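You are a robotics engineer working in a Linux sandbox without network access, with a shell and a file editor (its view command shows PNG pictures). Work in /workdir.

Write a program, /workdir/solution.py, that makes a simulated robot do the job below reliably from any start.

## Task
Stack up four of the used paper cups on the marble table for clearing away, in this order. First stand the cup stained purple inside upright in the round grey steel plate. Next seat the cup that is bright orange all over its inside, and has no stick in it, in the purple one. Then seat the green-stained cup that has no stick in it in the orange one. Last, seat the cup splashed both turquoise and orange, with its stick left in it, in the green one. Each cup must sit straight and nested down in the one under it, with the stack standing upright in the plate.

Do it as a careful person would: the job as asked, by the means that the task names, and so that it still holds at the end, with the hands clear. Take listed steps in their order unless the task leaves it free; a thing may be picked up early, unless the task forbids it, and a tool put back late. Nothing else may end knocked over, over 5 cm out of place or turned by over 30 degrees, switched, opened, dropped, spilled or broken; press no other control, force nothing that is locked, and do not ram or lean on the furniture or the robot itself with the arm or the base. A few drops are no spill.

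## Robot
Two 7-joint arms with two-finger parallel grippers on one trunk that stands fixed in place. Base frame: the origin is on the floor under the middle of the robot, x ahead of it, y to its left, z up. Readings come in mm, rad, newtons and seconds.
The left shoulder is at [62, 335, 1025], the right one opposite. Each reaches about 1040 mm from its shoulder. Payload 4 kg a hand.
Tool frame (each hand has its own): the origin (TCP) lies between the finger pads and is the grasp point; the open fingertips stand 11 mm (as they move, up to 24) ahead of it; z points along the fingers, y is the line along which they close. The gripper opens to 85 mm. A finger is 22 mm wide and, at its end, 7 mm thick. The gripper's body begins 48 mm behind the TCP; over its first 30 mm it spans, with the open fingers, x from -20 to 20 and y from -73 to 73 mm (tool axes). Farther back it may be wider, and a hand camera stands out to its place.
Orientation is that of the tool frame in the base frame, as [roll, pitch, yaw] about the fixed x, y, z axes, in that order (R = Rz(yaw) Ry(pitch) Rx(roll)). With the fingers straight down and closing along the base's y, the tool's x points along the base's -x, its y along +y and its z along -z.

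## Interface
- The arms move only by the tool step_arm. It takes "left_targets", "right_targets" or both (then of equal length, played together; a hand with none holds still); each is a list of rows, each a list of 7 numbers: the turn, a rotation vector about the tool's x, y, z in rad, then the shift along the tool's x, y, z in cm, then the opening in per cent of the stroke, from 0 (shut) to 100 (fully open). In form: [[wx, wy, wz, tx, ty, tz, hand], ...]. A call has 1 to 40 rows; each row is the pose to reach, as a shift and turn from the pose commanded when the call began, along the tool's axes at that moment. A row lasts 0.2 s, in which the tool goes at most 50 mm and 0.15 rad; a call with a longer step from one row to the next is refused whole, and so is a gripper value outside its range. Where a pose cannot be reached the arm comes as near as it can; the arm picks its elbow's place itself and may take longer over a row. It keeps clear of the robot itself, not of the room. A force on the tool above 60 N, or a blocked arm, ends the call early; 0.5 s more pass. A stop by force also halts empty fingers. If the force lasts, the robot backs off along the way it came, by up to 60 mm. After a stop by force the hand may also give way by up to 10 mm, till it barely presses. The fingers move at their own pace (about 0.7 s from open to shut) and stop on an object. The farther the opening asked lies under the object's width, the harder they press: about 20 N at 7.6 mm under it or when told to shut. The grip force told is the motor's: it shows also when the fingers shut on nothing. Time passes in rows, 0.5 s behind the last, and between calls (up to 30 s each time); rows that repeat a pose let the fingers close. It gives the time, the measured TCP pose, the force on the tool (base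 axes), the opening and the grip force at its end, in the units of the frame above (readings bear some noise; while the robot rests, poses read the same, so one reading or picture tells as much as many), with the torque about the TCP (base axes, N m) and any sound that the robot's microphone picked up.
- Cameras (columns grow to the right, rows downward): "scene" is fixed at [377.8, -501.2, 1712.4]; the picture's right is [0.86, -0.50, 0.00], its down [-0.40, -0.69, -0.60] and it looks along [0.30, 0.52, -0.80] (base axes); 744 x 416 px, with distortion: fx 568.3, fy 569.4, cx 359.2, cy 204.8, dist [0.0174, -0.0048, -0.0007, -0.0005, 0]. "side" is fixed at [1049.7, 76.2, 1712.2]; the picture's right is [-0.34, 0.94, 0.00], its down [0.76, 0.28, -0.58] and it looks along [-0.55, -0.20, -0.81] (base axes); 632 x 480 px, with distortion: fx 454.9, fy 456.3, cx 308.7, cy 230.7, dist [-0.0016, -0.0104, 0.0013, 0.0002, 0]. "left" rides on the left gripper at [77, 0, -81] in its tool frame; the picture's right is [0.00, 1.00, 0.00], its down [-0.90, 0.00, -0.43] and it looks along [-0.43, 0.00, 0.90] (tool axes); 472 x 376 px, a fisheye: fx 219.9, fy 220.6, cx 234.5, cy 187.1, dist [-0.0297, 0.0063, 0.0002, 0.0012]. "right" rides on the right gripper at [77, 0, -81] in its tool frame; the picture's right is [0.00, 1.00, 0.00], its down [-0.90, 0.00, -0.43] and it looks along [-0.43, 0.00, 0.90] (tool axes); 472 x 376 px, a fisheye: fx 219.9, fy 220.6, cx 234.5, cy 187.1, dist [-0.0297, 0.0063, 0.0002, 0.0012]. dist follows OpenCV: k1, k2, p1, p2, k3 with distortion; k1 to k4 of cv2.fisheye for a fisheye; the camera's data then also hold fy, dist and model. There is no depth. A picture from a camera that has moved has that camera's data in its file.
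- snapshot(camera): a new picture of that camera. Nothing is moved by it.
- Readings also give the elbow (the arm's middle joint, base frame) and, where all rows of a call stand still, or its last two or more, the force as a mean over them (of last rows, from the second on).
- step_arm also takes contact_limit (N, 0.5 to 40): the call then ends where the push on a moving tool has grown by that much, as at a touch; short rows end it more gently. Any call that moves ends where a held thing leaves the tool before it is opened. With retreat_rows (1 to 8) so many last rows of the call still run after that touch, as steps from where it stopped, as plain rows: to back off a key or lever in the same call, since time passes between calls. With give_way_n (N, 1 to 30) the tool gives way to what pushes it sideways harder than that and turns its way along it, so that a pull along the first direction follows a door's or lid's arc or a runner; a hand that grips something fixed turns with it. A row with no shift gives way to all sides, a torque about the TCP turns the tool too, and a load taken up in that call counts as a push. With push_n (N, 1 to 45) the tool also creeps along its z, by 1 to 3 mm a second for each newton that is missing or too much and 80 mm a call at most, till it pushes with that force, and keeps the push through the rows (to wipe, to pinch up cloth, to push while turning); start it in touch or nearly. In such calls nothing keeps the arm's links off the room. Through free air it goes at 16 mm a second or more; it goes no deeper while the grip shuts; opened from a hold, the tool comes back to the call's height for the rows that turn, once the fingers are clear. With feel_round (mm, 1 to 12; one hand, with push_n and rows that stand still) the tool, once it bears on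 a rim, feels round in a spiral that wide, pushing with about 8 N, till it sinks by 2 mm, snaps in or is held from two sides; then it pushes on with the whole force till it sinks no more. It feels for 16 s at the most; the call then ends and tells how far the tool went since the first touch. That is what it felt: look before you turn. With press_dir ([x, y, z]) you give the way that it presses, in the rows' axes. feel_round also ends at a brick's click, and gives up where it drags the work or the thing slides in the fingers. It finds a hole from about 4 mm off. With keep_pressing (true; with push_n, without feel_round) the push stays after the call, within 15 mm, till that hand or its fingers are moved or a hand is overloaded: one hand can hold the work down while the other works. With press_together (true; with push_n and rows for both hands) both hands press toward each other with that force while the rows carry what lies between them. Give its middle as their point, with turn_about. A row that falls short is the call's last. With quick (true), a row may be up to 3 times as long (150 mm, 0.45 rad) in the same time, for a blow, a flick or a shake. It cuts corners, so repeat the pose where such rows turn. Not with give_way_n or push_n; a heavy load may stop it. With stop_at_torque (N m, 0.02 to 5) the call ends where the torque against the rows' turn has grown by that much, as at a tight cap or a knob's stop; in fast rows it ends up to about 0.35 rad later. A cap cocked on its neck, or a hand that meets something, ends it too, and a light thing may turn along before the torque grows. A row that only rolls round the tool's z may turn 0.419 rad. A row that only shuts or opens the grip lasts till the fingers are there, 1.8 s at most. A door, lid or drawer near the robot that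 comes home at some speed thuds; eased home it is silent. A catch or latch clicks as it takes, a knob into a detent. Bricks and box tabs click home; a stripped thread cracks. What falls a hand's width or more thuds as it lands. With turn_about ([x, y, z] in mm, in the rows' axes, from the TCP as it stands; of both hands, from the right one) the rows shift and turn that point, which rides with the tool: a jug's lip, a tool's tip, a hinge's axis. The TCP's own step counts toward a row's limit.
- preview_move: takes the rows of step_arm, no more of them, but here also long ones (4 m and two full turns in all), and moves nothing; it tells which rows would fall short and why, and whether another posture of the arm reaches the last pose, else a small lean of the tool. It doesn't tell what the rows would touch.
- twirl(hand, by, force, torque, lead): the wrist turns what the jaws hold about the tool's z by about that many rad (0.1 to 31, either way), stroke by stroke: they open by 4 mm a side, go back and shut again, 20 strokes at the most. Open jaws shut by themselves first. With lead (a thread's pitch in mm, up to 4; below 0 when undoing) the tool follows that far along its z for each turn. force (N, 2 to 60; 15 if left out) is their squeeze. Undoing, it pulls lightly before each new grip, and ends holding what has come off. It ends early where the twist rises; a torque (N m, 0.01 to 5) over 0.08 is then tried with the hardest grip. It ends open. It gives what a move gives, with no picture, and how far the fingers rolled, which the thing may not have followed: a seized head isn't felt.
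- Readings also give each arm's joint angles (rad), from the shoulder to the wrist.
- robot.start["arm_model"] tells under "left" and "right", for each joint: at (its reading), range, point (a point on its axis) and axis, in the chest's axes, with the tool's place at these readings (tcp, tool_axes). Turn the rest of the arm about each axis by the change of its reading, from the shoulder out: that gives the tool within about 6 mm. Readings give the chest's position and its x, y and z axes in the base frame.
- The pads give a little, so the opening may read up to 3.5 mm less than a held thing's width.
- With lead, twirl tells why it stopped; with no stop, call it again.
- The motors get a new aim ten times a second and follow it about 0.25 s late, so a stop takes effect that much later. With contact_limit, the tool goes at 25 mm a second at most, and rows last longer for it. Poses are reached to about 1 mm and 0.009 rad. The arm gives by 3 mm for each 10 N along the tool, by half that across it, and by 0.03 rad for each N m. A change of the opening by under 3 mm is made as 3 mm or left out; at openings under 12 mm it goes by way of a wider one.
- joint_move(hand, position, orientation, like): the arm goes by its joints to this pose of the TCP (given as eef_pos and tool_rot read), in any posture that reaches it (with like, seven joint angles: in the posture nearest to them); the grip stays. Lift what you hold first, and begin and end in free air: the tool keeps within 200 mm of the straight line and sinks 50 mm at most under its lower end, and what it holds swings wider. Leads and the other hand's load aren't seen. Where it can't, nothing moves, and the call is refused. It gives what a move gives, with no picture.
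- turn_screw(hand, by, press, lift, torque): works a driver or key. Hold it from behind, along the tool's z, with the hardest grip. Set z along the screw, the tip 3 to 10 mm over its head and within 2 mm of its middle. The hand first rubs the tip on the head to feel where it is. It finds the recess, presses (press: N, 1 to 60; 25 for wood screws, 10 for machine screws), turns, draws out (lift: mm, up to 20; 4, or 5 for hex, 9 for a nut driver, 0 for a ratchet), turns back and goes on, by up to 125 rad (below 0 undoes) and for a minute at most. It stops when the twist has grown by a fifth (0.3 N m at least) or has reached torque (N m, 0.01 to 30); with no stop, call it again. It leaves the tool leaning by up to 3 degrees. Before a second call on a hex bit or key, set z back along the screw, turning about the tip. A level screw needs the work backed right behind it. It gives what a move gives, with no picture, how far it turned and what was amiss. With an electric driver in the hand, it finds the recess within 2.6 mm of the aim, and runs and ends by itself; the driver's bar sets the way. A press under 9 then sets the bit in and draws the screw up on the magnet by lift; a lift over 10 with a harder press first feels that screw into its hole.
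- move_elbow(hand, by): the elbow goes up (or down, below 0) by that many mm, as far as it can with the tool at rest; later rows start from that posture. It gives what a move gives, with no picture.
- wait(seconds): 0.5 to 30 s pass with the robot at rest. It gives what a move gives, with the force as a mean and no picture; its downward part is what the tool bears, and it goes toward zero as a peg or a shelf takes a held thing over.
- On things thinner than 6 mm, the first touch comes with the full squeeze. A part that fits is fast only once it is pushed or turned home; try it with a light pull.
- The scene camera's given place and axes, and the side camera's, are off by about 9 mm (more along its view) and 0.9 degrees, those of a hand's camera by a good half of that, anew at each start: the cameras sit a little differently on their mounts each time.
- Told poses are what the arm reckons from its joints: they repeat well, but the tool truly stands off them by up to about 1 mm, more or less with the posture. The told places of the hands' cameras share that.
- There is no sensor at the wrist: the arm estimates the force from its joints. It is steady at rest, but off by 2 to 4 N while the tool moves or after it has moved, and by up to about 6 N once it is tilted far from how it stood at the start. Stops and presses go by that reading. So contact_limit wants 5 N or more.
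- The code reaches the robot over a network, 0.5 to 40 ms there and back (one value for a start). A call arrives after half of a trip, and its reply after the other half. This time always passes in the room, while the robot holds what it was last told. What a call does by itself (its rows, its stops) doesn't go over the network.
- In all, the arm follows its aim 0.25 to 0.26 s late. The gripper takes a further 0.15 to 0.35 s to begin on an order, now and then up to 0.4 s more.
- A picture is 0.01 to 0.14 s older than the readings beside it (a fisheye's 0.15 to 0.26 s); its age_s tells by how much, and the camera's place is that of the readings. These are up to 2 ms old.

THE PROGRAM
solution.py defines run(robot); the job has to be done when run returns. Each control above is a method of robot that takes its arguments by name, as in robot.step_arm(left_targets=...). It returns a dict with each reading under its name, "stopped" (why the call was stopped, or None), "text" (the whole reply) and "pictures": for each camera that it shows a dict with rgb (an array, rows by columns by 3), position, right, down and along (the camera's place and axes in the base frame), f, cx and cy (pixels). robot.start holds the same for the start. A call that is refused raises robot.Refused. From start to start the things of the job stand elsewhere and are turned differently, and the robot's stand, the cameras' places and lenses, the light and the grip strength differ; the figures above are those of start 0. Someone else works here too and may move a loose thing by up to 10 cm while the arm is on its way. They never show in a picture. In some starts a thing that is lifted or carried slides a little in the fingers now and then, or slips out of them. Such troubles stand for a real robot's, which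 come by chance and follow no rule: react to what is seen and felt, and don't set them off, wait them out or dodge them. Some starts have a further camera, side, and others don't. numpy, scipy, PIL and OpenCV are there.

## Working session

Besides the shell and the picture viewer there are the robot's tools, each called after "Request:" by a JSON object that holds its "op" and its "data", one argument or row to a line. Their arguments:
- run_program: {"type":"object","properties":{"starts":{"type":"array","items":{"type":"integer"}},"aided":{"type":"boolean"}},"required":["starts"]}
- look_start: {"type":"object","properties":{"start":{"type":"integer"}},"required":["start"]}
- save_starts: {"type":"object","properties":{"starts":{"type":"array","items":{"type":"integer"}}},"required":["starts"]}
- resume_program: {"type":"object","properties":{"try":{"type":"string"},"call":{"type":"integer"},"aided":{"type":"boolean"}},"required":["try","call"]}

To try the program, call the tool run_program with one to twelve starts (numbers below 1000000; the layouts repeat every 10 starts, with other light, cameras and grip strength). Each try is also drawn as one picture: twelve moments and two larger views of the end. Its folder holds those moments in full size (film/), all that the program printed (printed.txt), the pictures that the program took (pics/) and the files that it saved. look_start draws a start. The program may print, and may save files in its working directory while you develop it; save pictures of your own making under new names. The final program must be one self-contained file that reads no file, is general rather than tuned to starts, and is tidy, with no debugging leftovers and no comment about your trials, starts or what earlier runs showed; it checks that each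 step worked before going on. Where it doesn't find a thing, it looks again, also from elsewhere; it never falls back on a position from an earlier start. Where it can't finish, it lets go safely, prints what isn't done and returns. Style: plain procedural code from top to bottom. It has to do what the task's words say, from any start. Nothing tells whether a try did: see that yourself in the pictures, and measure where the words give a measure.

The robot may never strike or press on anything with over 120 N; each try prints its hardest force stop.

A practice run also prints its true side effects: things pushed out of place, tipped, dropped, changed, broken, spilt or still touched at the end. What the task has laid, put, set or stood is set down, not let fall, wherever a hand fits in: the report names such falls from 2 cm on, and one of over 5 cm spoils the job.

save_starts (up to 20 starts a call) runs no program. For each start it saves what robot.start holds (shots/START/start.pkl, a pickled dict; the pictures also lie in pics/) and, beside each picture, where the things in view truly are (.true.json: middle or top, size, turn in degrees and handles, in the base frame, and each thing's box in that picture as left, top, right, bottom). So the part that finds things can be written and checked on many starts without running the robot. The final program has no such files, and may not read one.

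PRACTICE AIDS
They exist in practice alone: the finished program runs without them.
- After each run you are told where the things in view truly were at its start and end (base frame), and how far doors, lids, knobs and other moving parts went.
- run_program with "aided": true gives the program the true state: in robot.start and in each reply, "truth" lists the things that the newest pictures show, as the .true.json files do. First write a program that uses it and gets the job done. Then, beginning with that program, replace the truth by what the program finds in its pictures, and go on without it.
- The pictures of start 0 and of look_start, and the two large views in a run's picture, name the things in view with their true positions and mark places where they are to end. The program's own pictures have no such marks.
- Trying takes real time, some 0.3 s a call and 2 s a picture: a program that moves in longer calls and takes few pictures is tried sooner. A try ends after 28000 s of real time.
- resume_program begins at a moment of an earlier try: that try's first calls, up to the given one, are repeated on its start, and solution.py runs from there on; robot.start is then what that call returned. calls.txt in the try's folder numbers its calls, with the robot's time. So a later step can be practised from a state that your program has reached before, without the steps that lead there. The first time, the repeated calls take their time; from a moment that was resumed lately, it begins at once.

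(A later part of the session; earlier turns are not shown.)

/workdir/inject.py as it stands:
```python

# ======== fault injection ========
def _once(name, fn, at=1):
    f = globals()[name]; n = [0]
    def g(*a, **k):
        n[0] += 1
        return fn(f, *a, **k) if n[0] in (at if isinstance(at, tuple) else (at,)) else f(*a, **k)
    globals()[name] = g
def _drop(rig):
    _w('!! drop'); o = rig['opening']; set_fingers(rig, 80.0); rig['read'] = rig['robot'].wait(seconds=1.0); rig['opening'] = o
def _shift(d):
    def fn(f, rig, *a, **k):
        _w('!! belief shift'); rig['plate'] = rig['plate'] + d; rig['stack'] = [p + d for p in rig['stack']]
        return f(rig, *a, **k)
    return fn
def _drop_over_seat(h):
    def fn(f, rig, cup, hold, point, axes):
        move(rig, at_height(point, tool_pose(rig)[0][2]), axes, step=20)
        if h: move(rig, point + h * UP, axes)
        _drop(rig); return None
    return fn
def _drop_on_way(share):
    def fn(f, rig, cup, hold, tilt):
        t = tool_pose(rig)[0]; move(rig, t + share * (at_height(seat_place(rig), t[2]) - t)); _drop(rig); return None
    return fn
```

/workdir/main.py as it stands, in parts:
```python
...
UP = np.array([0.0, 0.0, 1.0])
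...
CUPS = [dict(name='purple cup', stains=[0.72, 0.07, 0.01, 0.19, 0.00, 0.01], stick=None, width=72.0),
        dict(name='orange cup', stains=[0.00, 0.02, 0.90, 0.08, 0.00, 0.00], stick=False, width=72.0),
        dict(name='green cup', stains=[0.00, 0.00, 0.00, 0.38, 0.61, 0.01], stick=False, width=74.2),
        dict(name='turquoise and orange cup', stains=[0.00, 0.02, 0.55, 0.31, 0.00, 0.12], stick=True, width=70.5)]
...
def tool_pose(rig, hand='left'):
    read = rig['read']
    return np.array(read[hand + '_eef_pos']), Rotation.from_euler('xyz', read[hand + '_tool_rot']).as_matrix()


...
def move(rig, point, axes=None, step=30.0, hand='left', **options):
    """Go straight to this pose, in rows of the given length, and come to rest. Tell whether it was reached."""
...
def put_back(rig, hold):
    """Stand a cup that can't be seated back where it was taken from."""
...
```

Request:
{"op": "run_program", "data": {
  "starts": [60,61,62,63,64,65,66,67,68,69,70,71],
  "aided": true
}}

```text
start 60: the program ran to its end; ended at 148 s after 99 calls; force stops 0; side effects: none; picture: runs/014_start60/film.png
truly, at the start (base frame, mm): purple-stained paper cup middle [793.0, -83.0, 892.0], turned -90.0 degrees; steel plate middle [793.0, 78.0, 861.0], turned -4.0 degrees; orange-stained paper cup middle [655.0, -268.0, 892.0], turned 133.0 degrees; cup purple top [793.0, -84.0, 856.0], turned -90.0 degrees; mint-stained paper cup middle [691.0, -134.0, 892.0], turned 114.0 degrees; cup orange top [655.0, -268.0, 856.0], turned 133.0 degrees; two-tone paper cup middle [570.0, -40.0, 892.0], turned -90.0 degrees; cup front top [691.0, -134.0, 857.0], turned 114.0 degrees; mint-stained stirring stick middle [572.0, -55.0, 910.0], turned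 -60.0 degrees
truly, at the end (base frame, mm): purple-stained paper cup middle [797.0, 79.0, 895.0], turned -93.0 degrees; steel plate middle [793.0, 78.0, 861.0], turned -4.0 degrees; orange-stained paper cup middle [796.0, 79.0, 916.0], turned 159.0 degrees; cup purple top [797.0, 79.0, 860.0], turned -93.0 degrees; mint-stained paper cup middle [796.0, 80.0, 946.0], turned 132.0 degrees; cup orange top [797.0, 79.0, 881.0], turned 159.0 degrees; two-tone paper cup middle [796.0, 80.0, 973.0], turned -72.0 degrees; cup front top [797.0, 80.0, 911.0], turned 132.0 degrees; mint-stained stirring stick middle [803.0, 67.0, 991.0], turned -41.0 degrees; clear bottle cap middle [960.0, 78.0, 957.0], turned -90.0 degrees; peach-stained stirring stick middle [942.0, -13.0, 930.0], turned 78.0 degrees; clear bottle middle [960.0, 78.0, 906.0], turned -90.0 degrees; marbled stirring stick middle [841.0, -124.0, 906.0], turned 157.0 degrees; white-tipped stirring stick middle [854.0, -116.0, 896.0], turned 142.0 degrees; pink-stained paper cup middle [853.0, -124.0, 892.0], turned -90.0 degrees; peach-stained paper cup middle [962.0, -40.0, 892.0], turned -90.0 degrees
truly, parts that move: scale tare button slides from 0 (shut) to 2 (open) mm: -0 at the start, -0 to -0 on the way, -0 at the end
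All four cups are nested in the plate.

start 61: the program ran to its end; ended at 168 s after 114 calls; force stops 0; side effects: none; picture: runs/014_start61/film.png
truly, at the start (base frame, mm): purple-stained paper cup middle [743.0, 17.0, 892.0], turned -90.0 degrees; steel plate middle [698.0, 211.0, 860.0], turned -24.0 degrees; orange-stained paper cup middle [543.0, -146.0, 892.0], turned 88.0 degrees; cup purple top [743.0, 16.0, 856.0], turned -90.0 degrees; mint-stained paper cup middle [625.0, -35.0, 892.0], turned -160.0 degrees; cup orange top [543.0, -146.0, 856.0], turned 88.0 degrees; two-tone paper cup middle [520.0, 60.0, 892.0], turned -90.0 degrees; cup front top [625.0, -35.0, 857.0], turned -160.0 degrees; mint-stained stirring stick middle [522.0, 45.0, 910.0], turned -60.0 degrees
truly, at the end (base frame, mm): purple-stained paper cup middle [698.0, 216.0, 895.0], turned -72.0 degrees; steel plate middle [698.0, 211.0, 860.0], turned -24.0 degrees; orange-stained paper cup middle [698.0, 215.0, 921.0], turned 114.0 degrees; cup purple top [698.0, 215.0, 859.0], turned -72.0 degrees; mint-stained paper cup middle [698.0, 215.0, 948.0], turned -138.0 degrees; cup orange top [698.0, 215.0, 885.0], turned 114.0 degrees; two-tone paper cup middle [699.0, 215.0, 973.0], turned -69.0 degrees; cup front top [698.0, 215.0, 913.0], turned -138.0 degrees; mint-stained stirring stick middle [706.0, 201.0, 991.0], turned -40.0 degrees; clear bottle cap middle [910.0, 178.0, 957.0], turned -90.0 degrees; peach-stained stirring stick middle [892.0, 87.0, 930.0], turned 78.0 degrees; clear bottle middle [910.0, 178.0, 906.0], turned -90.0 degrees; scale tare button middle [644.0, 415.0, 869.0], slid to -0.0 (shut 0.0, open 2.0); marbled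 stirring stick middle [791.0, -24.0, 906.0], turned 157.0 degrees; white-tipped stirring stick middle [804.0, -16.0, 896.0], turned 142.0 degrees; pink-stained paper cup middle [803.0, -24.0, 892.0], turned -90.0 degrees
truly, parts that move: scale tare button slides from 0 (shut) to 2 (open) mm: -0 at the start, -0 to -0 on the way, -0 at the end
All four cups are nested in the plate.

start 62: the program ran to its end; ended at 154 s after 97 calls; force stops 0; side effects: none; picture: runs/014_start62/film.png
truly, at the start (base frame, mm): purple-stained paper cup middle [693.0, 17.0, 892.0], turned -90.0 degrees; steel plate middle [552.0, 270.0, 860.0], turned -9.0 degrees; orange-stained paper cup middle [516.0, -130.0, 892.0], turned 51.0 degrees; mint-stained paper cup middle [595.0, -16.0, 892.0], turned -90.0 degrees; cup orange top [516.0, -130.0, 856.0], turned 51.0 degrees; two-tone paper cup middle [470.0, 60.0, 892.0], turned -90.0 degrees; cup front top [594.0, -16.0, 857.0], turned -90.0 degrees; mint-stained stirring stick middle [472.0, 45.0, 910.0], turned -60.0 degrees; scale tare button middle [594.0, 415.0, 869.0], slid to -0.0 (shut 0.0, open 2.0)
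truly, at the end (base frame, mm): purple-stained paper cup middle [553.0, 273.0, 895.0], turned -72.0 degrees; steel plate middle [552.0, 270.0, 860.0], turned -9.0 degrees; orange-stained paper cup middle [552.0, 273.0, 917.0], turned 90.0 degrees; cup purple top [553.0, 272.0, 859.0], turned -72.0 degrees; mint-stained paper cup middle [553.0, 272.0, 946.0], turned -64.0 degrees; cup orange top [553.0, 273.0, 882.0], turned 90.0 degrees; two-tone paper cup middle [553.0, 272.0, 971.0], turned -64.0 degrees; cup front top [552.0, 273.0, 912.0], turned -64.0 degrees; mint-stained stirring stick middle [562.0, 260.0, 989.0], turned -33.0 degrees; scale tare button middle [594.0, 415.0, 869.0], slid to -0.0 (shut 0.0, open 2.0); scale middle [680.0, 470.0, 859.0], turned -90.0 degrees; clear bottle cap middle [860.0, 178.0, 957.0], turned -90.0 degrees; peach-stained stirring stick middle [842.0, 87.0, 930.0], turned 78.0 degrees; clear bottle middle [860.0, 178.0, 906.0], turned -90.0 degrees; marbled stirring stick middle [741.0, -24.0, 906.0], turned 157.0 degrees; white-tipped stirring stick middle [754.0, -16.0, 896.0], turned 142.0 degrees
truly, parts that move: scale tare button slides from 0 (shut) to 2 (open) mm: -0 at the start, -0 to -0 on the way, -0 at the end
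All four cups are nested in the plate.

start 63: the program ran to its end; ended at 154 s after 97 calls; force stops 0; side effects: none; picture: runs/014_start63/film.png
truly, at the start (base frame, mm): purple-stained paper cup middle [743.0, 17.0, 892.0], turned -90.0 degrees; steel plate middle [528.0, 226.0, 860.0], turned 157.0 degrees; orange-stained paper cup middle [587.0, -245.0, 892.0], turned 164.0 degrees; cup purple top [743.0, 16.0, 856.0], turned -90.0 degrees; mint-stained paper cup middle [623.0, -47.0, 892.0], turned -1.0 degrees; cup orange top [587.0, -245.0, 856.0], turned 164.0 degrees; two-tone paper cup middle [520.0, 60.0, 892.0], turned -90.0 degrees; cup front top [623.0, -47.0, 857.0], turned -1.0 degrees; mint-stained stirring stick middle [522.0, 45.0, 910.0], turned -60.0 degrees; cream-stained stirring stick middle [759.0, -115.0, 903.0], turned 179.0 degrees; cream-stained paper cup middle [771.0, -120.0, 892.0], turned -90.0 degrees; scale tare button middle [644.0, 415.0, 869.0], slid to -0.0 (shut 0.0, open 2.0); marbled stirring stick middle [791.0, -24.0, 906.0], turned 157.0 degrees; yellow-stained stirring stick middle [825.0, -121.0, 929.0], turned -83.0 degrees
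truly, at the end (base frame, mm): purple-stained paper cup middle [528.0, 228.0, 895.0], turned -75.0 degrees; steel plate middle [528.0, 226.0, 860.0], turned 157.0 degrees; orange-stained paper cup middle [528.0, 227.0, 919.0], turned -162.0 degrees; cup purple top [528.0, 227.0, 859.0], turned -75.0 degrees; mint-stained paper cup middle [528.0, 228.0, 947.0], turned 19.0 degrees; cup orange top [528.0, 228.0, 884.0], turned -162.0 degrees; two-tone paper cup middle [529.0, 228.0, 972.0], turned -71.0 degrees; cup front top [528.0, 227.0, 913.0], turned 19.0 degrees; mint-stained stirring stick middle [536.0, 215.0, 990.0], turned -39.0 degrees; scale tare button middle [644.0, 415.0, 869.0], slid to -0.0 (shut 0.0, open 2.0); scale middle [730.0, 470.0, 859.0], turned -90.0 degrees; clear bottle cap middle [910.0, 178.0, 957.0], turned -90.0 degrees; marbled stirring stick middle [791.0, -24.0, 906.0], turned 157.0 degrees; white-tipped stirring stick middle [804.0, -16.0, 896.0], turned 142.0 degrees; peach-stained stirring stick middle [892.0, 87.0, 930.0], turned 78.0 degrees; pink-stained paper cup middle [803.0, -24.0, 892.0], turned -90.0 degrees
truly, parts that move: scale tare button slides from 0 (shut) to 2 (open) mm: -0 at the start, -0 to -0 on the way, -0 at the end
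All four cups are nested in the plate.

start 64: the program ran to its end; ended at 146 s after 97 calls; force stops 0; side effects: none; picture: runs/014_start64/film.png
truly, at the start (base frame, mm): purple-stained paper cup middle [743.0, -83.0, 892.0], turned -90.0 degrees; steel plate middle [712.0, 78.0, 860.0], turned -92.0 degrees; orange-stained paper cup middle [568.0, -264.0, 892.0], turned 13.0 degrees; cup purple top [743.0, -84.0, 856.0], turned -90.0 degrees; mint-stained paper cup middle [645.0, -116.0, 892.0], turned -90.0 degrees; cup orange top [568.0, -264.0, 856.0], turned 13.0 degrees; two-tone paper cup middle [520.0, -40.0, 892.0], turned -90.0 degrees; cup front top [644.0, -116.0, 857.0], turned -90.0 degrees; mint-stained stirring stick middle [522.0, -55.0, 910.0], turned -60.0 degrees; scale tare button middle [644.0, 315.0, 869.0], slid to -0.0 (shut 0.0, open 2.0)
truly, at the end (base frame, mm): purple-stained paper cup middle [713.0, 83.0, 895.0], turned -86.0 degrees; steel plate middle [712.0, 78.0, 860.0], turned -92.0 degrees; orange-stained paper cup middle [713.0, 83.0, 919.0], turned 44.0 degrees; cup purple top [713.0, 82.0, 859.0], turned -86.0 degrees; mint-stained paper cup middle [713.0, 83.0, 948.0], turned -72.0 degrees; cup orange top [713.0, 82.0, 884.0], turned 44.0 degrees; two-tone paper cup middle [713.0, 83.0, 973.0], turned -72.0 degrees; cup front top [713.0, 83.0, 914.0], turned -72.0 degrees; mint-stained stirring stick middle [719.0, 69.0, 991.0], turned -42.0 degrees; clear bottle cap middle [910.0, 78.0, 957.0], turned -90.0 degrees; peach-stained stirring stick middle [892.0, -13.0, 930.0], turned 78.0 degrees; clear bottle middle [910.0, 78.0, 906.0], turned -90.0 degrees; marbled stirring stick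 middle [791.0, -124.0, 906.0], turned 157.0 degrees; white-tipped stirring stick middle [804.0, -116.0, 896.0], turned 142.0 degrees; pink-stained paper cup middle [803.0, -124.0, 892.0], turned -90.0 degrees; peach-stained paper cup middle [912.0, -40.0, 892.0], turned -90.0 degrees
truly, parts that move: scale tare button slides from 0 (shut) to 2 (open) mm: -0 at the start, -0 to -0 on the way, -0 at the end
All four cups are nested in the plate.

start 65: the program ran to its end; ended at 151 s after 97 calls; force stops 0; side effects: none; picture: runs/014_start65/film.png
truly, at the start (base frame, mm): purple-stained paper cup middle [743.0, -33.0, 892.0], turned -90.0 degrees; steel plate middle [687.0, 136.0, 860.0], turned -86.0 degrees; orange-stained paper cup middle [592.0, -229.0, 892.0], turned -87.0 degrees; cup purple top [743.0, -34.0, 856.0], turned -90.0 degrees; mint-stained paper cup middle [634.0, -87.0, 892.0], turned -124.0 degrees; cup orange top [592.0, -228.0, 856.0], turned -87.0 degrees; two-tone paper cup middle [520.0, 10.0, 892.0], turned -90.0 degrees; cup front top [634.0, -87.0, 857.0], turned -124.0 degrees; mint-stained stirring stick middle [522.0, -5.0, 910.0], turned -60.0 degrees; scale tare button middle [644.0, 365.0, 869.0], slid to -0.0 (shut 0.0, open 2.0)
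truly, at the end (base frame, mm): purple-stained paper cup middle [689.0, 138.0, 895.0], turned -77.0 degrees; steel plate middle [687.0, 136.0, 860.0], turned -86.0 degrees; orange-stained paper cup middle [689.0, 138.0, 919.0], turned -58.0 degrees; cup purple top [689.0, 137.0, 859.0], turned -77.0 degrees; mint-stained paper cup middle [688.0, 138.0, 949.0], turned -105.0 degrees; cup orange top [689.0, 138.0, 884.0], turned -58.0 degrees; two-tone paper cup middle [688.0, 139.0, 974.0], turned -72.0 degrees; cup front top [688.0, 138.0, 914.0], turned -105.0 degrees; mint-stained stirring stick middle [694.0, 125.0, 992.0], turned -42.0 degrees; clear bottle cap middle [910.0, 128.0, 957.0], turned -90.0 degrees; peach-stained stirring stick middle [892.0, 37.0, 930.0], turned 78.0 degrees; clear bottle middle [910.0, 128.0, 906.0], turned -90.0 degrees; marbled stirring stick middle [791.0, -74.0, 906.0], turned 157.0 degrees; white-tipped stirring stick middle [804.0, -66.0, 896.0], turned 142.0 degrees; pink-stained paper cup middle [803.0, -74.0, 892.0], turned -90.0 degrees; scale tare button middle [644.0, 365.0, 869.0], slid to -0.0 (shut 0.0, open 2.0)
truly, parts that move: scale tare button slides from 0 (shut) to 2 (open) mm: -0 at the start, -0 to -0 on the way, -0 at the end
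All four cups are nested in the plate.

start 66: the program ran to its end; ended at 150 s after 97 calls; force stops 0; side effects: none; picture: runs/014_start66/film.png
truly, at the start (base frame, mm): purple-stained paper cup middle [793.0, -33.0, 892.0], turned -90.0 degrees; steel plate middle [710.0, 173.0, 860.0], turned 163.0 degrees; orange-stained paper cup middle [627.0, -263.0, 892.0], turned -146.0 degrees; cup purple top [793.0, -34.0, 856.0], turned -90.0 degrees; mint-stained paper cup middle [635.0, -106.0, 892.0], turned -54.0 degrees; cup orange top [627.0, -263.0, 856.0], turned -146.0 degrees; two-tone paper cup middle [570.0, 10.0, 892.0], turned -90.0 degrees; cup front top [635.0, -106.0, 857.0], turned -54.0 degrees; mint-stained stirring stick middle [572.0, -5.0, 910.0], turned -60.0 degrees; scale tare button middle [694.0, 365.0, 869.0], slid to -0.0 (shut 0.0, open 2.0)
truly, at the end (base frame, mm): purple-stained paper cup middle [709.0, 180.0, 895.0], turned -78.0 degrees; steel plate middle [710.0, 173.0, 860.0], turned 163.0 degrees; orange-stained paper cup middle [709.0, 180.0, 919.0], turned -114.0 degrees; cup purple top [708.0, 179.0, 859.0], turned -78.0 degrees; mint-stained paper cup middle [709.0, 181.0, 947.0], turned -25.0 degrees; cup orange top [709.0, 180.0, 884.0], turned -114.0 degrees; two-tone paper cup middle [709.0, 180.0, 973.0], turned -71.0 degrees; cup front top [708.0, 181.0, 913.0], turned -25.0 degrees; mint-stained stirring stick middle [716.0, 166.0, 991.0], turned -45.0 degrees; clear bottle cap middle [960.0, 128.0, 957.0], turned -90.0 degrees; scale tare button middle [694.0, 365.0, 869.0], slid to -0.0 (shut 0.0, open 2.0); peach-stained stirring stick middle [942.0, 37.0, 930.0], turned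 78.0 degrees; clear bottle middle [960.0, 128.0, 906.0], turned -90.0 degrees; scale middle [780.0, 420.0, 859.0], turned -90.0 degrees; marbled stirring stick middle [841.0, -74.0, 906.0], turned 157.0 degrees; white-tipped stirring stick middle [854.0, -66.0, 896.0], turned 142.0 degrees
truly, parts that move: scale tare button slides from 0 (shut) to 2 (open) mm: -0 at the start, -0 to -0 on the way, -0 at the end
All four cups are nested in the plate.

start 67: the program ran to its end; ended at 149 s after 97 calls; force stops 0; side effects: none; picture: runs/014_start67/film.png
truly, at the start (base frame, mm): purple-stained paper cup middle [743.0, -33.0, 892.0], turned -90.0 degrees; steel plate middle [726.0, 197.0, 860.0], turned -124.0 degrees; orange-stained paper cup middle [668.0, -191.0, 892.0], turned 102.0 degrees; cup purple top [743.0, -34.0, 856.0], turned -90.0 degrees; mint-stained paper cup middle [625.0, -44.0, 892.0], turned -61.0 degrees; cup orange top [668.0, -191.0, 856.0], turned 102.0 degrees; two-tone paper cup middle [520.0, 10.0, 892.0], turned -90.0 degrees; cup front top [625.0, -44.0, 857.0], turned -61.0 degrees; mint-stained stirring stick middle [522.0, -5.0, 910.0], turned -60.0 degrees; scale tare button middle [644.0, 365.0, 869.0], slid to -0.0 (shut 0.0, open 2.0)
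truly, at the end (base frame, mm): purple-stained paper cup middle [731.0, 202.0, 895.0], turned -71.0 degrees; steel plate middle [726.0, 197.0, 860.0], turned -124.0 degrees; orange-stained paper cup middle [730.0, 202.0, 921.0], turned 132.0 degrees; cup purple top [731.0, 202.0, 859.0], turned -71.0 degrees; mint-stained paper cup middle [731.0, 202.0, 951.0], turned -34.0 degrees; cup orange top [730.0, 202.0, 886.0], turned 132.0 degrees; two-tone paper cup middle [731.0, 201.0, 975.0], turned -69.0 degrees; cup front top [730.0, 202.0, 916.0], turned -34.0 degrees; mint-stained stirring stick middle [739.0, 187.0, 993.0], turned -40.0 degrees; clear bottle cap middle [910.0, 128.0, 957.0], turned -90.0 degrees; peach-stained stirring stick middle [892.0, 37.0, 930.0], turned 78.0 degrees; clear bottle middle [910.0, 128.0, 906.0], turned -90.0 degrees; scale tare button middle [644.0, 365.0, 869.0], slid to -0.0 (shut 0.0, open 2.0); scale middle [730.0, 420.0, 859.0], turned -90.0 degrees; marbled stirring stick middle [791.0, -74.0, 906.0], turned 157.0 degrees; white-tipped stirring stick middle [804.0, -66.0, 896.0], turned 142.0 degrees
truly, parts that move: scale tare button slides from 0 (shut) to 2 (open) mm: -0 at the start, -0 to -0 on the way, -0 at the end
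All four cups are nested in the plate.

start 68: the program ran to its end; ended at 152 s after 97 calls; force stops 0; side effects: none; picture: runs/014_start68/film.png
truly, at the start (base frame, mm): purple-stained paper cup middle [793.0, 17.0, 892.0], turned -90.0 degrees; steel plate middle [738.0, 233.0, 860.0], turned 69.0 degrees; orange-stained paper cup middle [652.0, -163.0, 892.0], turned -50.0 degrees; cup purple top [793.0, 16.0, 856.0], turned -90.0 degrees; mint-stained paper cup middle [695.0, -16.0, 892.0], turned -90.0 degrees; cup orange top [652.0, -163.0, 856.0], turned -50.0 degrees; two-tone paper cup middle [570.0, 60.0, 892.0], turned -90.0 degrees; cup front top [694.0, -16.0, 857.0], turned -90.0 degrees; mint-stained stirring stick middle [572.0, 45.0, 910.0], turned -60.0 degrees; cream-stained stirring stick middle [809.0, -115.0, 903.0], turned 179.0 degrees
truly, at the end (base frame, mm): purple-stained paper cup middle [742.0, 235.0, 895.0], turned -73.0 degrees; steel plate middle [738.0, 233.0, 860.0], turned 69.0 degrees; orange-stained paper cup middle [742.0, 235.0, 918.0], turned -18.0 degrees; cup purple top [742.0, 234.0, 859.0], turned -73.0 degrees; mint-stained paper cup middle [741.0, 235.0, 947.0], turned -70.0 degrees; cup orange top [741.0, 235.0, 883.0], turned -18.0 degrees; two-tone paper cup middle [741.0, 235.0, 973.0], turned -70.0 degrees; cup front top [741.0, 235.0, 913.0], turned -70.0 degrees; mint-stained stirring stick middle [748.0, 222.0, 991.0], turned -38.0 degrees; clear bottle cap middle [960.0, 178.0, 957.0], turned -90.0 degrees; scale tare button middle [694.0, 415.0, 869.0], slid to -0.0 (shut 0.0, open 2.0); peach-stained stirring stick middle [942.0, 87.0, 930.0], turned 78.0 degrees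; clear bottle middle [960.0, 178.0, 906.0], turned -90.0 degrees; scale middle [780.0, 470.0, 859.0], turned -90.0 degrees; marbled stirring stick middle [841.0, -24.0, 906.0], turned 157.0 degrees; white-tipped stirring stick middle [854.0, -16.0, 896.0], turned 142.0 degrees
truly, parts that move: scale tare button slides from 0 (shut) to 2 (open) mm: -0 at the start, -0 to -0 on the way, -0 at the end
All four cups are nested in the plate.

start 69: the program ran to its end; ended at 156 s after 99 calls; force stops 0; side effects: none; picture: runs/014_start69/film.png
truly, at the start (base frame, mm): purple-stained paper cup middle [793.0, 17.0, 892.0], turned -90.0 degrees; steel plate middle [778.0, 236.0, 860.0], turned -151.0 degrees; orange-stained paper cup middle [595.0, -217.0, 892.0], turned -123.0 degrees; cup purple top [793.0, 16.0, 856.0], turned -90.0 degrees; mint-stained paper cup middle [675.0, 7.0, 892.0], turned -154.0 degrees; cup orange top [595.0, -216.0, 856.0], turned -123.0 degrees; two-tone paper cup middle [570.0, 60.0, 892.0], turned -90.0 degrees; cup front top [675.0, 7.0, 857.0], turned -154.0 degrees; mint-stained stirring stick middle [572.0, 45.0, 910.0], turned -60.0 degrees; scale tare button middle [694.0, 415.0, 869.0], slid to -0.0 (shut 0.0, open 2.0)
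truly, at the end (base frame, mm): purple-stained paper cup middle [781.0, 239.0, 895.0], turned -77.0 degrees; steel plate middle [778.0, 236.0, 860.0], turned -151.0 degrees; orange-stained paper cup middle [781.0, 238.0, 916.0], turned -94.0 degrees; cup purple top [781.0, 238.0, 859.0], turned -77.0 degrees; mint-stained paper cup middle [780.0, 239.0, 946.0], turned -136.0 degrees; cup orange top [781.0, 238.0, 881.0], turned -94.0 degrees; two-tone paper cup middle [780.0, 239.0, 970.0], turned -68.0 degrees; cup front top [781.0, 239.0, 911.0], turned -136.0 degrees; mint-stained stirring stick middle [787.0, 225.0, 988.0], turned -41.0 degrees; clear bottle cap middle [960.0, 178.0, 957.0], turned -90.0 degrees; peach-stained stirring stick middle [942.0, 87.0, 930.0], turned 78.0 degrees; clear bottle middle [960.0, 178.0, 906.0], turned -90.0 degrees; scale tare button middle [694.0, 415.0, 869.0], slid to -0.0 (shut 0.0, open 2.0); scale middle [780.0, 470.0, 859.0], turned -90.0 degrees; marbled stirring stick middle [841.0, -24.0, 906.0], turned 157.0 degrees; white-tipped stirring stick middle [854.0, -16.0, 896.0], turned 142.0 degrees
truly, parts that move: scale tare button slides from 0 (shut) to 2 (open) mm: -0 at the start, -0 to -0 on the way, -0 at the end
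All four cups are nested in the plate.

start 70: the program ran to its end; ended at 149 s after 99 calls; force stops 0; side effects: none; picture: runs/014_start70/film.png
truly, at the start (base frame, mm): purple-stained paper cup middle [793.0, -83.0, 892.0], turned -90.0 degrees; steel plate middle [793.0, 78.0, 861.0], turned -4.0 degrees; orange-stained paper cup middle [655.0, -268.0, 892.0], turned 133.0 degrees; cup purple top [793.0, -84.0, 856.0], turned -90.0 degrees; mint-stained paper cup middle [691.0, -134.0, 892.0], turned 114.0 degrees; cup orange top [655.0, -268.0, 856.0], turned 133.0 degrees; two-tone paper cup middle [570.0, -40.0, 892.0], turned -90.0 degrees; cup front top [691.0, -134.0, 857.0], turned 114.0 degrees; mint-stained stirring stick middle [572.0, -55.0, 910.0], turned -60.0 degrees
truly, at the end (base frame, mm): purple-stained paper cup middle [795.0, 77.0, 895.0], turned -100.0 degrees; steel plate middle [793.0, 78.0, 861.0], turned -4.0 degrees; orange-stained paper cup middle [794.0, 77.0, 917.0], turned 151.0 degrees; cup purple top [795.0, 77.0, 860.0], turned -100.0 degrees; mint-stained paper cup middle [794.0, 78.0, 946.0], turned 132.0 degrees; cup orange top [795.0, 77.0, 882.0], turned 151.0 degrees; two-tone paper cup middle [794.0, 78.0, 972.0], turned -70.0 degrees; cup front top [794.0, 78.0, 911.0], turned 132.0 degrees; mint-stained stirring stick middle [801.0, 64.0, 990.0], turned -39.0 degrees; clear bottle cap middle [960.0, 78.0, 957.0], turned -90.0 degrees; peach-stained stirring stick middle [942.0, -13.0, 930.0], turned 78.0 degrees; clear bottle middle [960.0, 78.0, 906.0], turned -90.0 degrees; marbled stirring stick middle [841.0, -124.0, 906.0], turned 157.0 degrees; white-tipped stirring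 stick middle [854.0, -116.0, 896.0], turned 142.0 degrees; pink-stained paper cup middle [853.0, -124.0, 892.0], turned -90.0 degrees; peach-stained paper cup middle [962.0, -40.0, 892.0], turned -90.0 degrees
truly, parts that move: scale tare button slides from 0 (shut) to 2 (open) mm: -0 at the start, -0 to -0 on the way, -0 at the end
All four cups are nested in the plate.

start 71: the program ran to its end; ended at 147 s after 97 calls; force stops 0; side effects: none; picture: runs/014_start71/film.png
truly, at the start (base frame, mm): purple-stained paper cup middle [743.0, 17.0, 892.0], turned -90.0 degrees; steel plate middle [698.0, 211.0, 860.0], turned -24.0 degrees; orange-stained paper cup middle [543.0, -146.0, 892.0], turned 88.0 degrees; cup purple top [743.0, 16.0, 856.0], turned -90.0 degrees; mint-stained paper cup middle [625.0, -35.0, 892.0], turned -160.0 degrees; cup orange top [543.0, -146.0, 856.0], turned 88.0 degrees; two-tone paper cup middle [520.0, 60.0, 892.0], turned -90.0 degrees; cup front top [625.0, -35.0, 857.0], turned -160.0 degrees; mint-stained stirring stick middle [522.0, 45.0, 910.0], turned -60.0 degrees; scale tare button middle [644.0, 415.0, 869.0], slid to -0.0 (shut 0.0, open 2.0)
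truly, at the end (base frame, mm): purple-stained paper cup middle [697.0, 215.0, 895.0], turned -76.0 degrees; steel plate middle [698.0, 211.0, 860.0], turned -24.0 degrees; orange-stained paper cup middle [696.0, 215.0, 918.0], turned 122.0 degrees; cup purple top [696.0, 215.0, 859.0], turned -76.0 degrees; mint-stained paper cup middle [697.0, 215.0, 948.0], turned -138.0 degrees; cup orange top [697.0, 215.0, 883.0], turned 122.0 degrees; two-tone paper cup middle [697.0, 214.0, 974.0], turned -69.0 degrees; cup front top [697.0, 215.0, 913.0], turned -138.0 degrees; mint-stained stirring stick middle [704.0, 201.0, 992.0], turned -39.0 degrees; clear bottle cap middle [910.0, 178.0, 957.0], turned -90.0 degrees; peach-stained stirring stick middle [892.0, 87.0, 930.0], turned 78.0 degrees; clear bottle middle [910.0, 178.0, 906.0], turned -90.0 degrees; scale tare button middle [644.0, 415.0, 869.0], slid to -0.0 (shut 0.0, open 2.0); marbled stirring stick middle [791.0, -24.0, 906.0], turned 157.0 degrees; white-tipped stirring stick middle [804.0, -16.0, 896.0], turned 142.0 degrees; pink-stained paper cup middle [803.0, -24.0, 892.0], turned -90.0 degrees
truly, parts that move: scale tare button slides from 0 (shut) to 2 (open) mm: -0 at the start, -0 to -0 on the way, -0 at the end
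All four cups are nested in the plate.
```

```bash
cd /workdir && python rep.py 014; grep -B6 -A8 "left the tool" runs/014_start61/out.txt | cut -c1-150; python align.py 014 | head -14; cp main.py solution.py
```

```text
start60 plate 4 pitch [21, 30, 27] off 1 tilt [1, 1, 1, 0] est [19, 30, 27] grip<=12 {'stop': 2, 'noseat': 7, 'short': 4}
start61 plate 5 pitch [26, 27, 25] off 1 tilt [0, 0, 1, 2] est [25, 28, 25] grip<=11 {'retry': 1, 'aim': 2, 'left': 1, 'noseat': 6, 'short': 1}
start62 plate 3 pitch [22, 29, 25] off 1 tilt [0, 0, 1, 1] est [22, 29, 25] grip<=8 {'noseat': 6}
start63 plate 2 pitch [24, 28, 25] off 1 tilt [0, 0, 1, 1] est [25, 28, 24] grip<=10 {'stop': 1, 'noseat': 6, 'short': 1}
start64 plate 5 pitch [24, 29, 25] off 0 tilt [0, 0, 1, 1] est [24, 29, 26] grip<=10 {'noseat': 6}
start65 plate 3 pitch [24, 30, 25] off 1 tilt [0, 1, 1, 0] est [24, 29, 26] grip<=12 {'noseat': 6}
start66 plate 7 pitch [24, 28, 26] off 1 tilt [0, 0, 0, 1] est [24, 29, 26] grip<=11 {'stop': 1, 'noseat': 6, 'short': 1}
start67 plate 7 pitch [26, 30, 24] off 1 tilt [0, 1, 1, 2] est [25, 30, 26] grip<=12 {'stop': 1, 'noseat': 6, 'short': 2}
start68 plate 4 pitch [23, 29, 26] off 1 tilt [0, 1, 0, 1] est [24, 29, 25] grip<=7 {'noseat': 6}
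start69 plate 4 pitch [21, 30, 24] off 1 tilt [0, 1, 1, 0] est [21, 30, 25] grip<=18 {'stop': 1, 'noseat': 6, 'short': 3}
start70 plate 2 pitch [22, 29, 26] off 1 tilt [1, 1, 1, 0] est [21, 29, 26] grip<=10 {'stop': 1, 'noseat': 7, 'short': 3}
start71 plate 4 pitch [23, 30, 26] off 1 tilt [0, 0, 1, 0] est [24, 29, 27] grip<=16 {'stop': 1, 'noseat': 6, 'short': 3}
  > grip_cup
    #46 step_ 74s [519.2, -188.6, 935.5] Fz 0.0 op 72.0 7.4 
    #47 wait 74s [519.2, -188.6, 935.5] Fz 0.3 op 72.0 7.4 
    #48 snap pur [699, 214, 895] t0 | ora [519, -189, 892] t0 | min [625, -35, 892] t0 | two [520, 60, 892] t0 | ste [698, 211, 860] t0
  < grip_cup {[519.6, -189.0, 931.1]} 
  > lift_cup
    #49 step_ 76s [520.0, -188.6, 1044.7] Fz 1.1 op 67.5 0.1 STOP stopped in row 7 (left hand): the held thing left the tool; the commanded pose is no
    < move False 
  < lift_cup False 
  > after_slip
    #50 step_ 78s [519.9, -188.9, 1044.9] Fz 1.4 op 85.1 0.0 
  < after_slip None 
< stack_cup False 
> stack_cup
  > reach_for
start60 0.71 0.69 0.51 0.53 [0 2]>[1 0] [ 0 -1]>[0 0]
start61 0.45 0.45 0.45 0.45 0.45 [-1  0]>[0 1] [0 0]>[-1  0] [0 0]>[1 1]
start62 0.45 0.45 0.45 0.45 [-1  0]>[0 0] [0 0]>[0 1] [2 1]>[0 0]
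start63 0.45 0.51 0.45 0.45 [0 0]>[ 2 -1] [0 1]>[-1  1] [0 1]>[0 0]
start64 0.57 0.53 0.45 0.45 [-1  2]>[0 2] [1 0]>[1 0] [1 0]>[0 0]
start65 0.49 0.49 0.45 0.45 [-1  1]>[1 0] [1 0]>[ 0 -1] [2 0]>[1 0]
start66 0.61 0.63 0.45 0.45 [1 0]>[1 0] [-1  1]>[-1  1] [0 1]>[0 0]
start67 0.49 0.57 0.45 0.45 [-1  1]>[0 0] [0 1]>[0 0] [0 1]>[3 2]
start68 0.55 0.49 0.45 0.45 [0 1]>[0 1] [ 0 -1]>[ 0 -1] [1 0]>[1 0]
start69 0.55 0.47 0.45 0.45 [-1  0]>[ 0 -1] [0 2]>[2 1]
start70 0.71 0.71 0.53 0.53 [0 1]>[0 0] [0 0]>[ 0 -1]
start71 0.45 0.45 0.45 0.45 [-1  0]>[-1  0] [0 1]>[-1  1] [0 0]>[1 0]
mean [-0.1  0.6 -0.1  0.1 -0.   0.5  0.3  0.2] 
std [0.6 0.6 0.6 0.6 0.8 0.7 0.9 0.8]
```

```bash
cd /workdir && cat > case3.py <<'E'
_run2 = run
def run(robot):
    global CUPS
    rf = globals()['reach_for']
    def deeper(rig, cup):
        t = rf(rig, cup)
        if cup['kind'] is CUPS[1] and t: move(rig, tool_pose(rig)[0] - 14 * UP, step=15)
        return t
    globals()['reach_for'] = deeper
    def stop(f, rig, cup, hold, p, ax): put_back(rig, hold); raise SystemExit
    _once('lower_cup', stop, 2)
    try: _run2(robot)
    except SystemExit: pass
E
cat main.py devtail.py inject.py case3.py > solution.py
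```

```text
(no output)
```

Request:
{"op": "run_program", "data": {
  "starts": [42,61],
  "aided": true
}}

```text
start 42: the program ran to its end; ended at 93 s after 50 calls; force stops 0; side effects: none; picture: runs/015_start42/film.png
truly, at the start (base frame, mm): purple-stained paper cup middle [693.0, 17.0, 892.0], turned -90.0 degrees; steel plate middle [552.0, 270.0, 860.0], turned -9.0 degrees; orange-stained paper cup middle [516.0, -130.0, 892.0], turned 51.0 degrees; cup purple top [693.0, 16.0, 856.0], turned -90.0 degrees; mint-stained paper cup middle [595.0, -16.0, 892.0], turned -90.0 degrees; cup orange top [516.0, -130.0, 856.0], turned 51.0 degrees; two-tone paper cup middle [470.0, 60.0, 892.0], turned -90.0 degrees; cup front top [594.0, -16.0, 857.0], turned -90.0 degrees; mint-stained stirring stick middle [472.0, 45.0, 910.0], turned -60.0 degrees; cream-stained stirring stick middle [709.0, -115.0, 903.0], turned 179.0 degrees; cream-stained paper cup middle [721.0, -120.0, 892.0], turned -90.0 degrees; yellow-stained stirring stick middle [775.0, -121.0, 929.0], turned -83.0 degrees; marbled stirring stick middle [741.0, -24.0, 906.0], turned 157.0 degrees; pink coaster mould middle [710.0, -340.0, 857.0], turned -90.0 degrees
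truly, at the end (base frame, mm): purple-stained paper cup middle [551.0, 274.0, 895.0], turned -70.0 degrees; steel plate middle [552.0, 270.0, 860.0], turned -9.0 degrees; orange-stained paper cup middle [518.0, -128.0, 892.0], turned 50.0 degrees; cup purple top [551.0, 274.0, 859.0], turned -70.0 degrees; mint-stained paper cup middle [595.0, -16.0, 892.0], turned -90.0 degrees; cup orange top [517.0, -129.0, 856.0], turned 50.0 degrees; two-tone paper cup middle [470.0, 60.0, 892.0], turned -90.0 degrees; cup front top [594.0, -16.0, 857.0], turned -90.0 degrees; mint-stained stirring stick middle [472.0, 45.0, 910.0], turned -60.0 degrees; cream-stained stirring stick middle [709.0, -115.0, 903.0], turned 179.0 degrees; cream-stained paper cup middle [721.0, -120.0, 892.0], turned -90.0 degrees; marbled stirring stick middle [741.0, -24.0, 906.0], turned 157.0 degrees; yellow-stained stirring stick middle [775.0, -121.0, 929.0], turned -83.0 degrees; pink-stained paper cup middle [753.0, -24.0, 892.0], turned -90.0 degrees; broken stirring stick middle [781.0, -106.0, 893.0], turned 179.0 degrees; split stirring stick middle [782.0, -99.0, 899.0], turned 161.0 degrees
truly, parts that move: scale tare button slides from 0 (shut) to 2 (open) mm: -0 at the start, -0 to -0 on the way, -0 at the end

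start 61: the program ran to its end; ended at 122 s after 80 calls; force stops 0; side effects: none; picture: runs/015_start61/film.png
truly, at the start (base frame, mm): purple-stained paper cup middle [743.0, 17.0, 892.0], turned -90.0 degrees; steel plate middle [698.0, 211.0, 860.0], turned -24.0 degrees; orange-stained paper cup middle [543.0, -146.0, 892.0], turned 88.0 degrees; cup purple top [743.0, 16.0, 856.0], turned -90.0 degrees; mint-stained paper cup middle [625.0, -35.0, 892.0], turned -160.0 degrees; cup orange top [543.0, -146.0, 856.0], turned 88.0 degrees; two-tone paper cup middle [520.0, 60.0, 892.0], turned -90.0 degrees; cup front top [625.0, -35.0, 857.0], turned -160.0 degrees; mint-stained stirring stick middle [522.0, 45.0, 910.0], turned -60.0 degrees
truly, at the end (base frame, mm): purple-stained paper cup middle [698.0, 213.0, 895.0], turned -77.0 degrees; steel plate middle [698.0, 211.0, 860.0], turned -24.0 degrees; orange-stained paper cup middle [579.0, -132.0, 892.0], turned 116.0 degrees; cup purple top [698.0, 213.0, 859.0], turned -77.0 degrees; mint-stained paper cup middle [625.0, -35.0, 892.0], turned -160.0 degrees; cup orange top [579.0, -133.0, 856.0], turned 116.0 degrees; two-tone paper cup middle [520.0, 60.0, 892.0], turned -90.0 degrees; cup front top [625.0, -35.0, 857.0], turned -160.0 degrees; cream-stained stirring stick middle [759.0, -115.0, 903.0], turned 179.0 degrees; mint-stained stirring stick middle [522.0, 45.0, 910.0], turned -60.0 degrees; cream-stained paper cup middle [771.0, -120.0, 892.0], turned -90.0 degrees; marbled stirring stick middle [791.0, -24.0, 906.0], turned 157.0 degrees; yellow-stained stirring stick middle [825.0, -121.0, 929.0], turned -83.0 degrees; pink-stained paper cup middle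 [803.0, -24.0, 892.0], turned -90.0 degrees; white-tipped stirring stick middle [804.0, -16.0, 896.0], turned 142.0 degrees; split stirring stick middle [832.0, -99.0, 899.0], turned 161.0 degrees
truly, parts that move: scale tare button slides from 0 (shut) to 2 (open) mm: -0 at the start, -0 to -0 on the way, -0 at the end
```

```bash
cd /workdir && cp main.py solution.py; for s in 42 61; do awk '/> grip_cup/{n++} n>=2' runs/015_start$s/out.txt | grep "step_\|snap\|track" | sed 's/pur.*| ora/ora/; s/| min.*//' | cut -c1-130 | head -12; echo; done
```

```text
    #42 step_ 70s [517.3, -130.2, 922.9] Fz 1.3 op 70.7 10.4 
    #44 snap ora [516, -130, 892] t0 
    #45 step_ 74s [517.8, -130.8, 1062.5] Fz 0.3 op 70.7 10.1 
    #46 step_ 78s [454.4, 286.6, 1063.2] Fz -0.5 op 70.7 10.2 
    #47 snap ora [453, 287, 1032] t1 
    < track_cup ([455.0, 286.6, 1072.7] [0.01, -0.0, 1.0]) 
    #48 step_ 83s [516.0, -130.3, 1064.9] Fz 0.3 op 70.7 9.8 
    #49 step_ 92s [518.2, -129.3, 922.9] Fz 4.2 op 70.7 10.7 
    #50 step_ 93s [518.5, -129.3, 920.8] Fz 1.1 op 85.1 0.1 

    #42 step_ 67s [544.5, -145.2, 921.1] Fz 0.6 op 72.0 8.8 
    #44 snap ora [544, -145, 892] t0 
    #45 step_ 70s [544.3, -145.5, 1001.7] Fz -0.2 op 68.0 0.1 STOP stopped in row 5 (left hand): the held thing left the tool; the
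    #46 step_ 71s [544.2, -145.6, 1001.8] Fz -0.1 op 84.8 0.2 
    #47 step_ 73s [543.6, -145.9, 1062.7] Fz -0.1 op 84.8 0.0 
    #48 step_ 74s [544.4, -145.0, 1062.4] Fz -1.0 op 84.8 0.1 
    #49 snap ora [544, -147, 892] t0 
    #50 step_ 76s [546.0, -144.7, 967.9] Fz 0.5 op 84.8 0.0 
    #51 snap ora [544, -147, 892] t0 
    #52 step_ 79s [545.4, -145.7, 934.9] Fz -1.3 op 84.8 0.0 
    #53 snap ora [544, -147, 892] t0 
  #54 step_ 80s [545.4, -146.1, 921.4] Fz 0.7 op 84.8 0.1 
```

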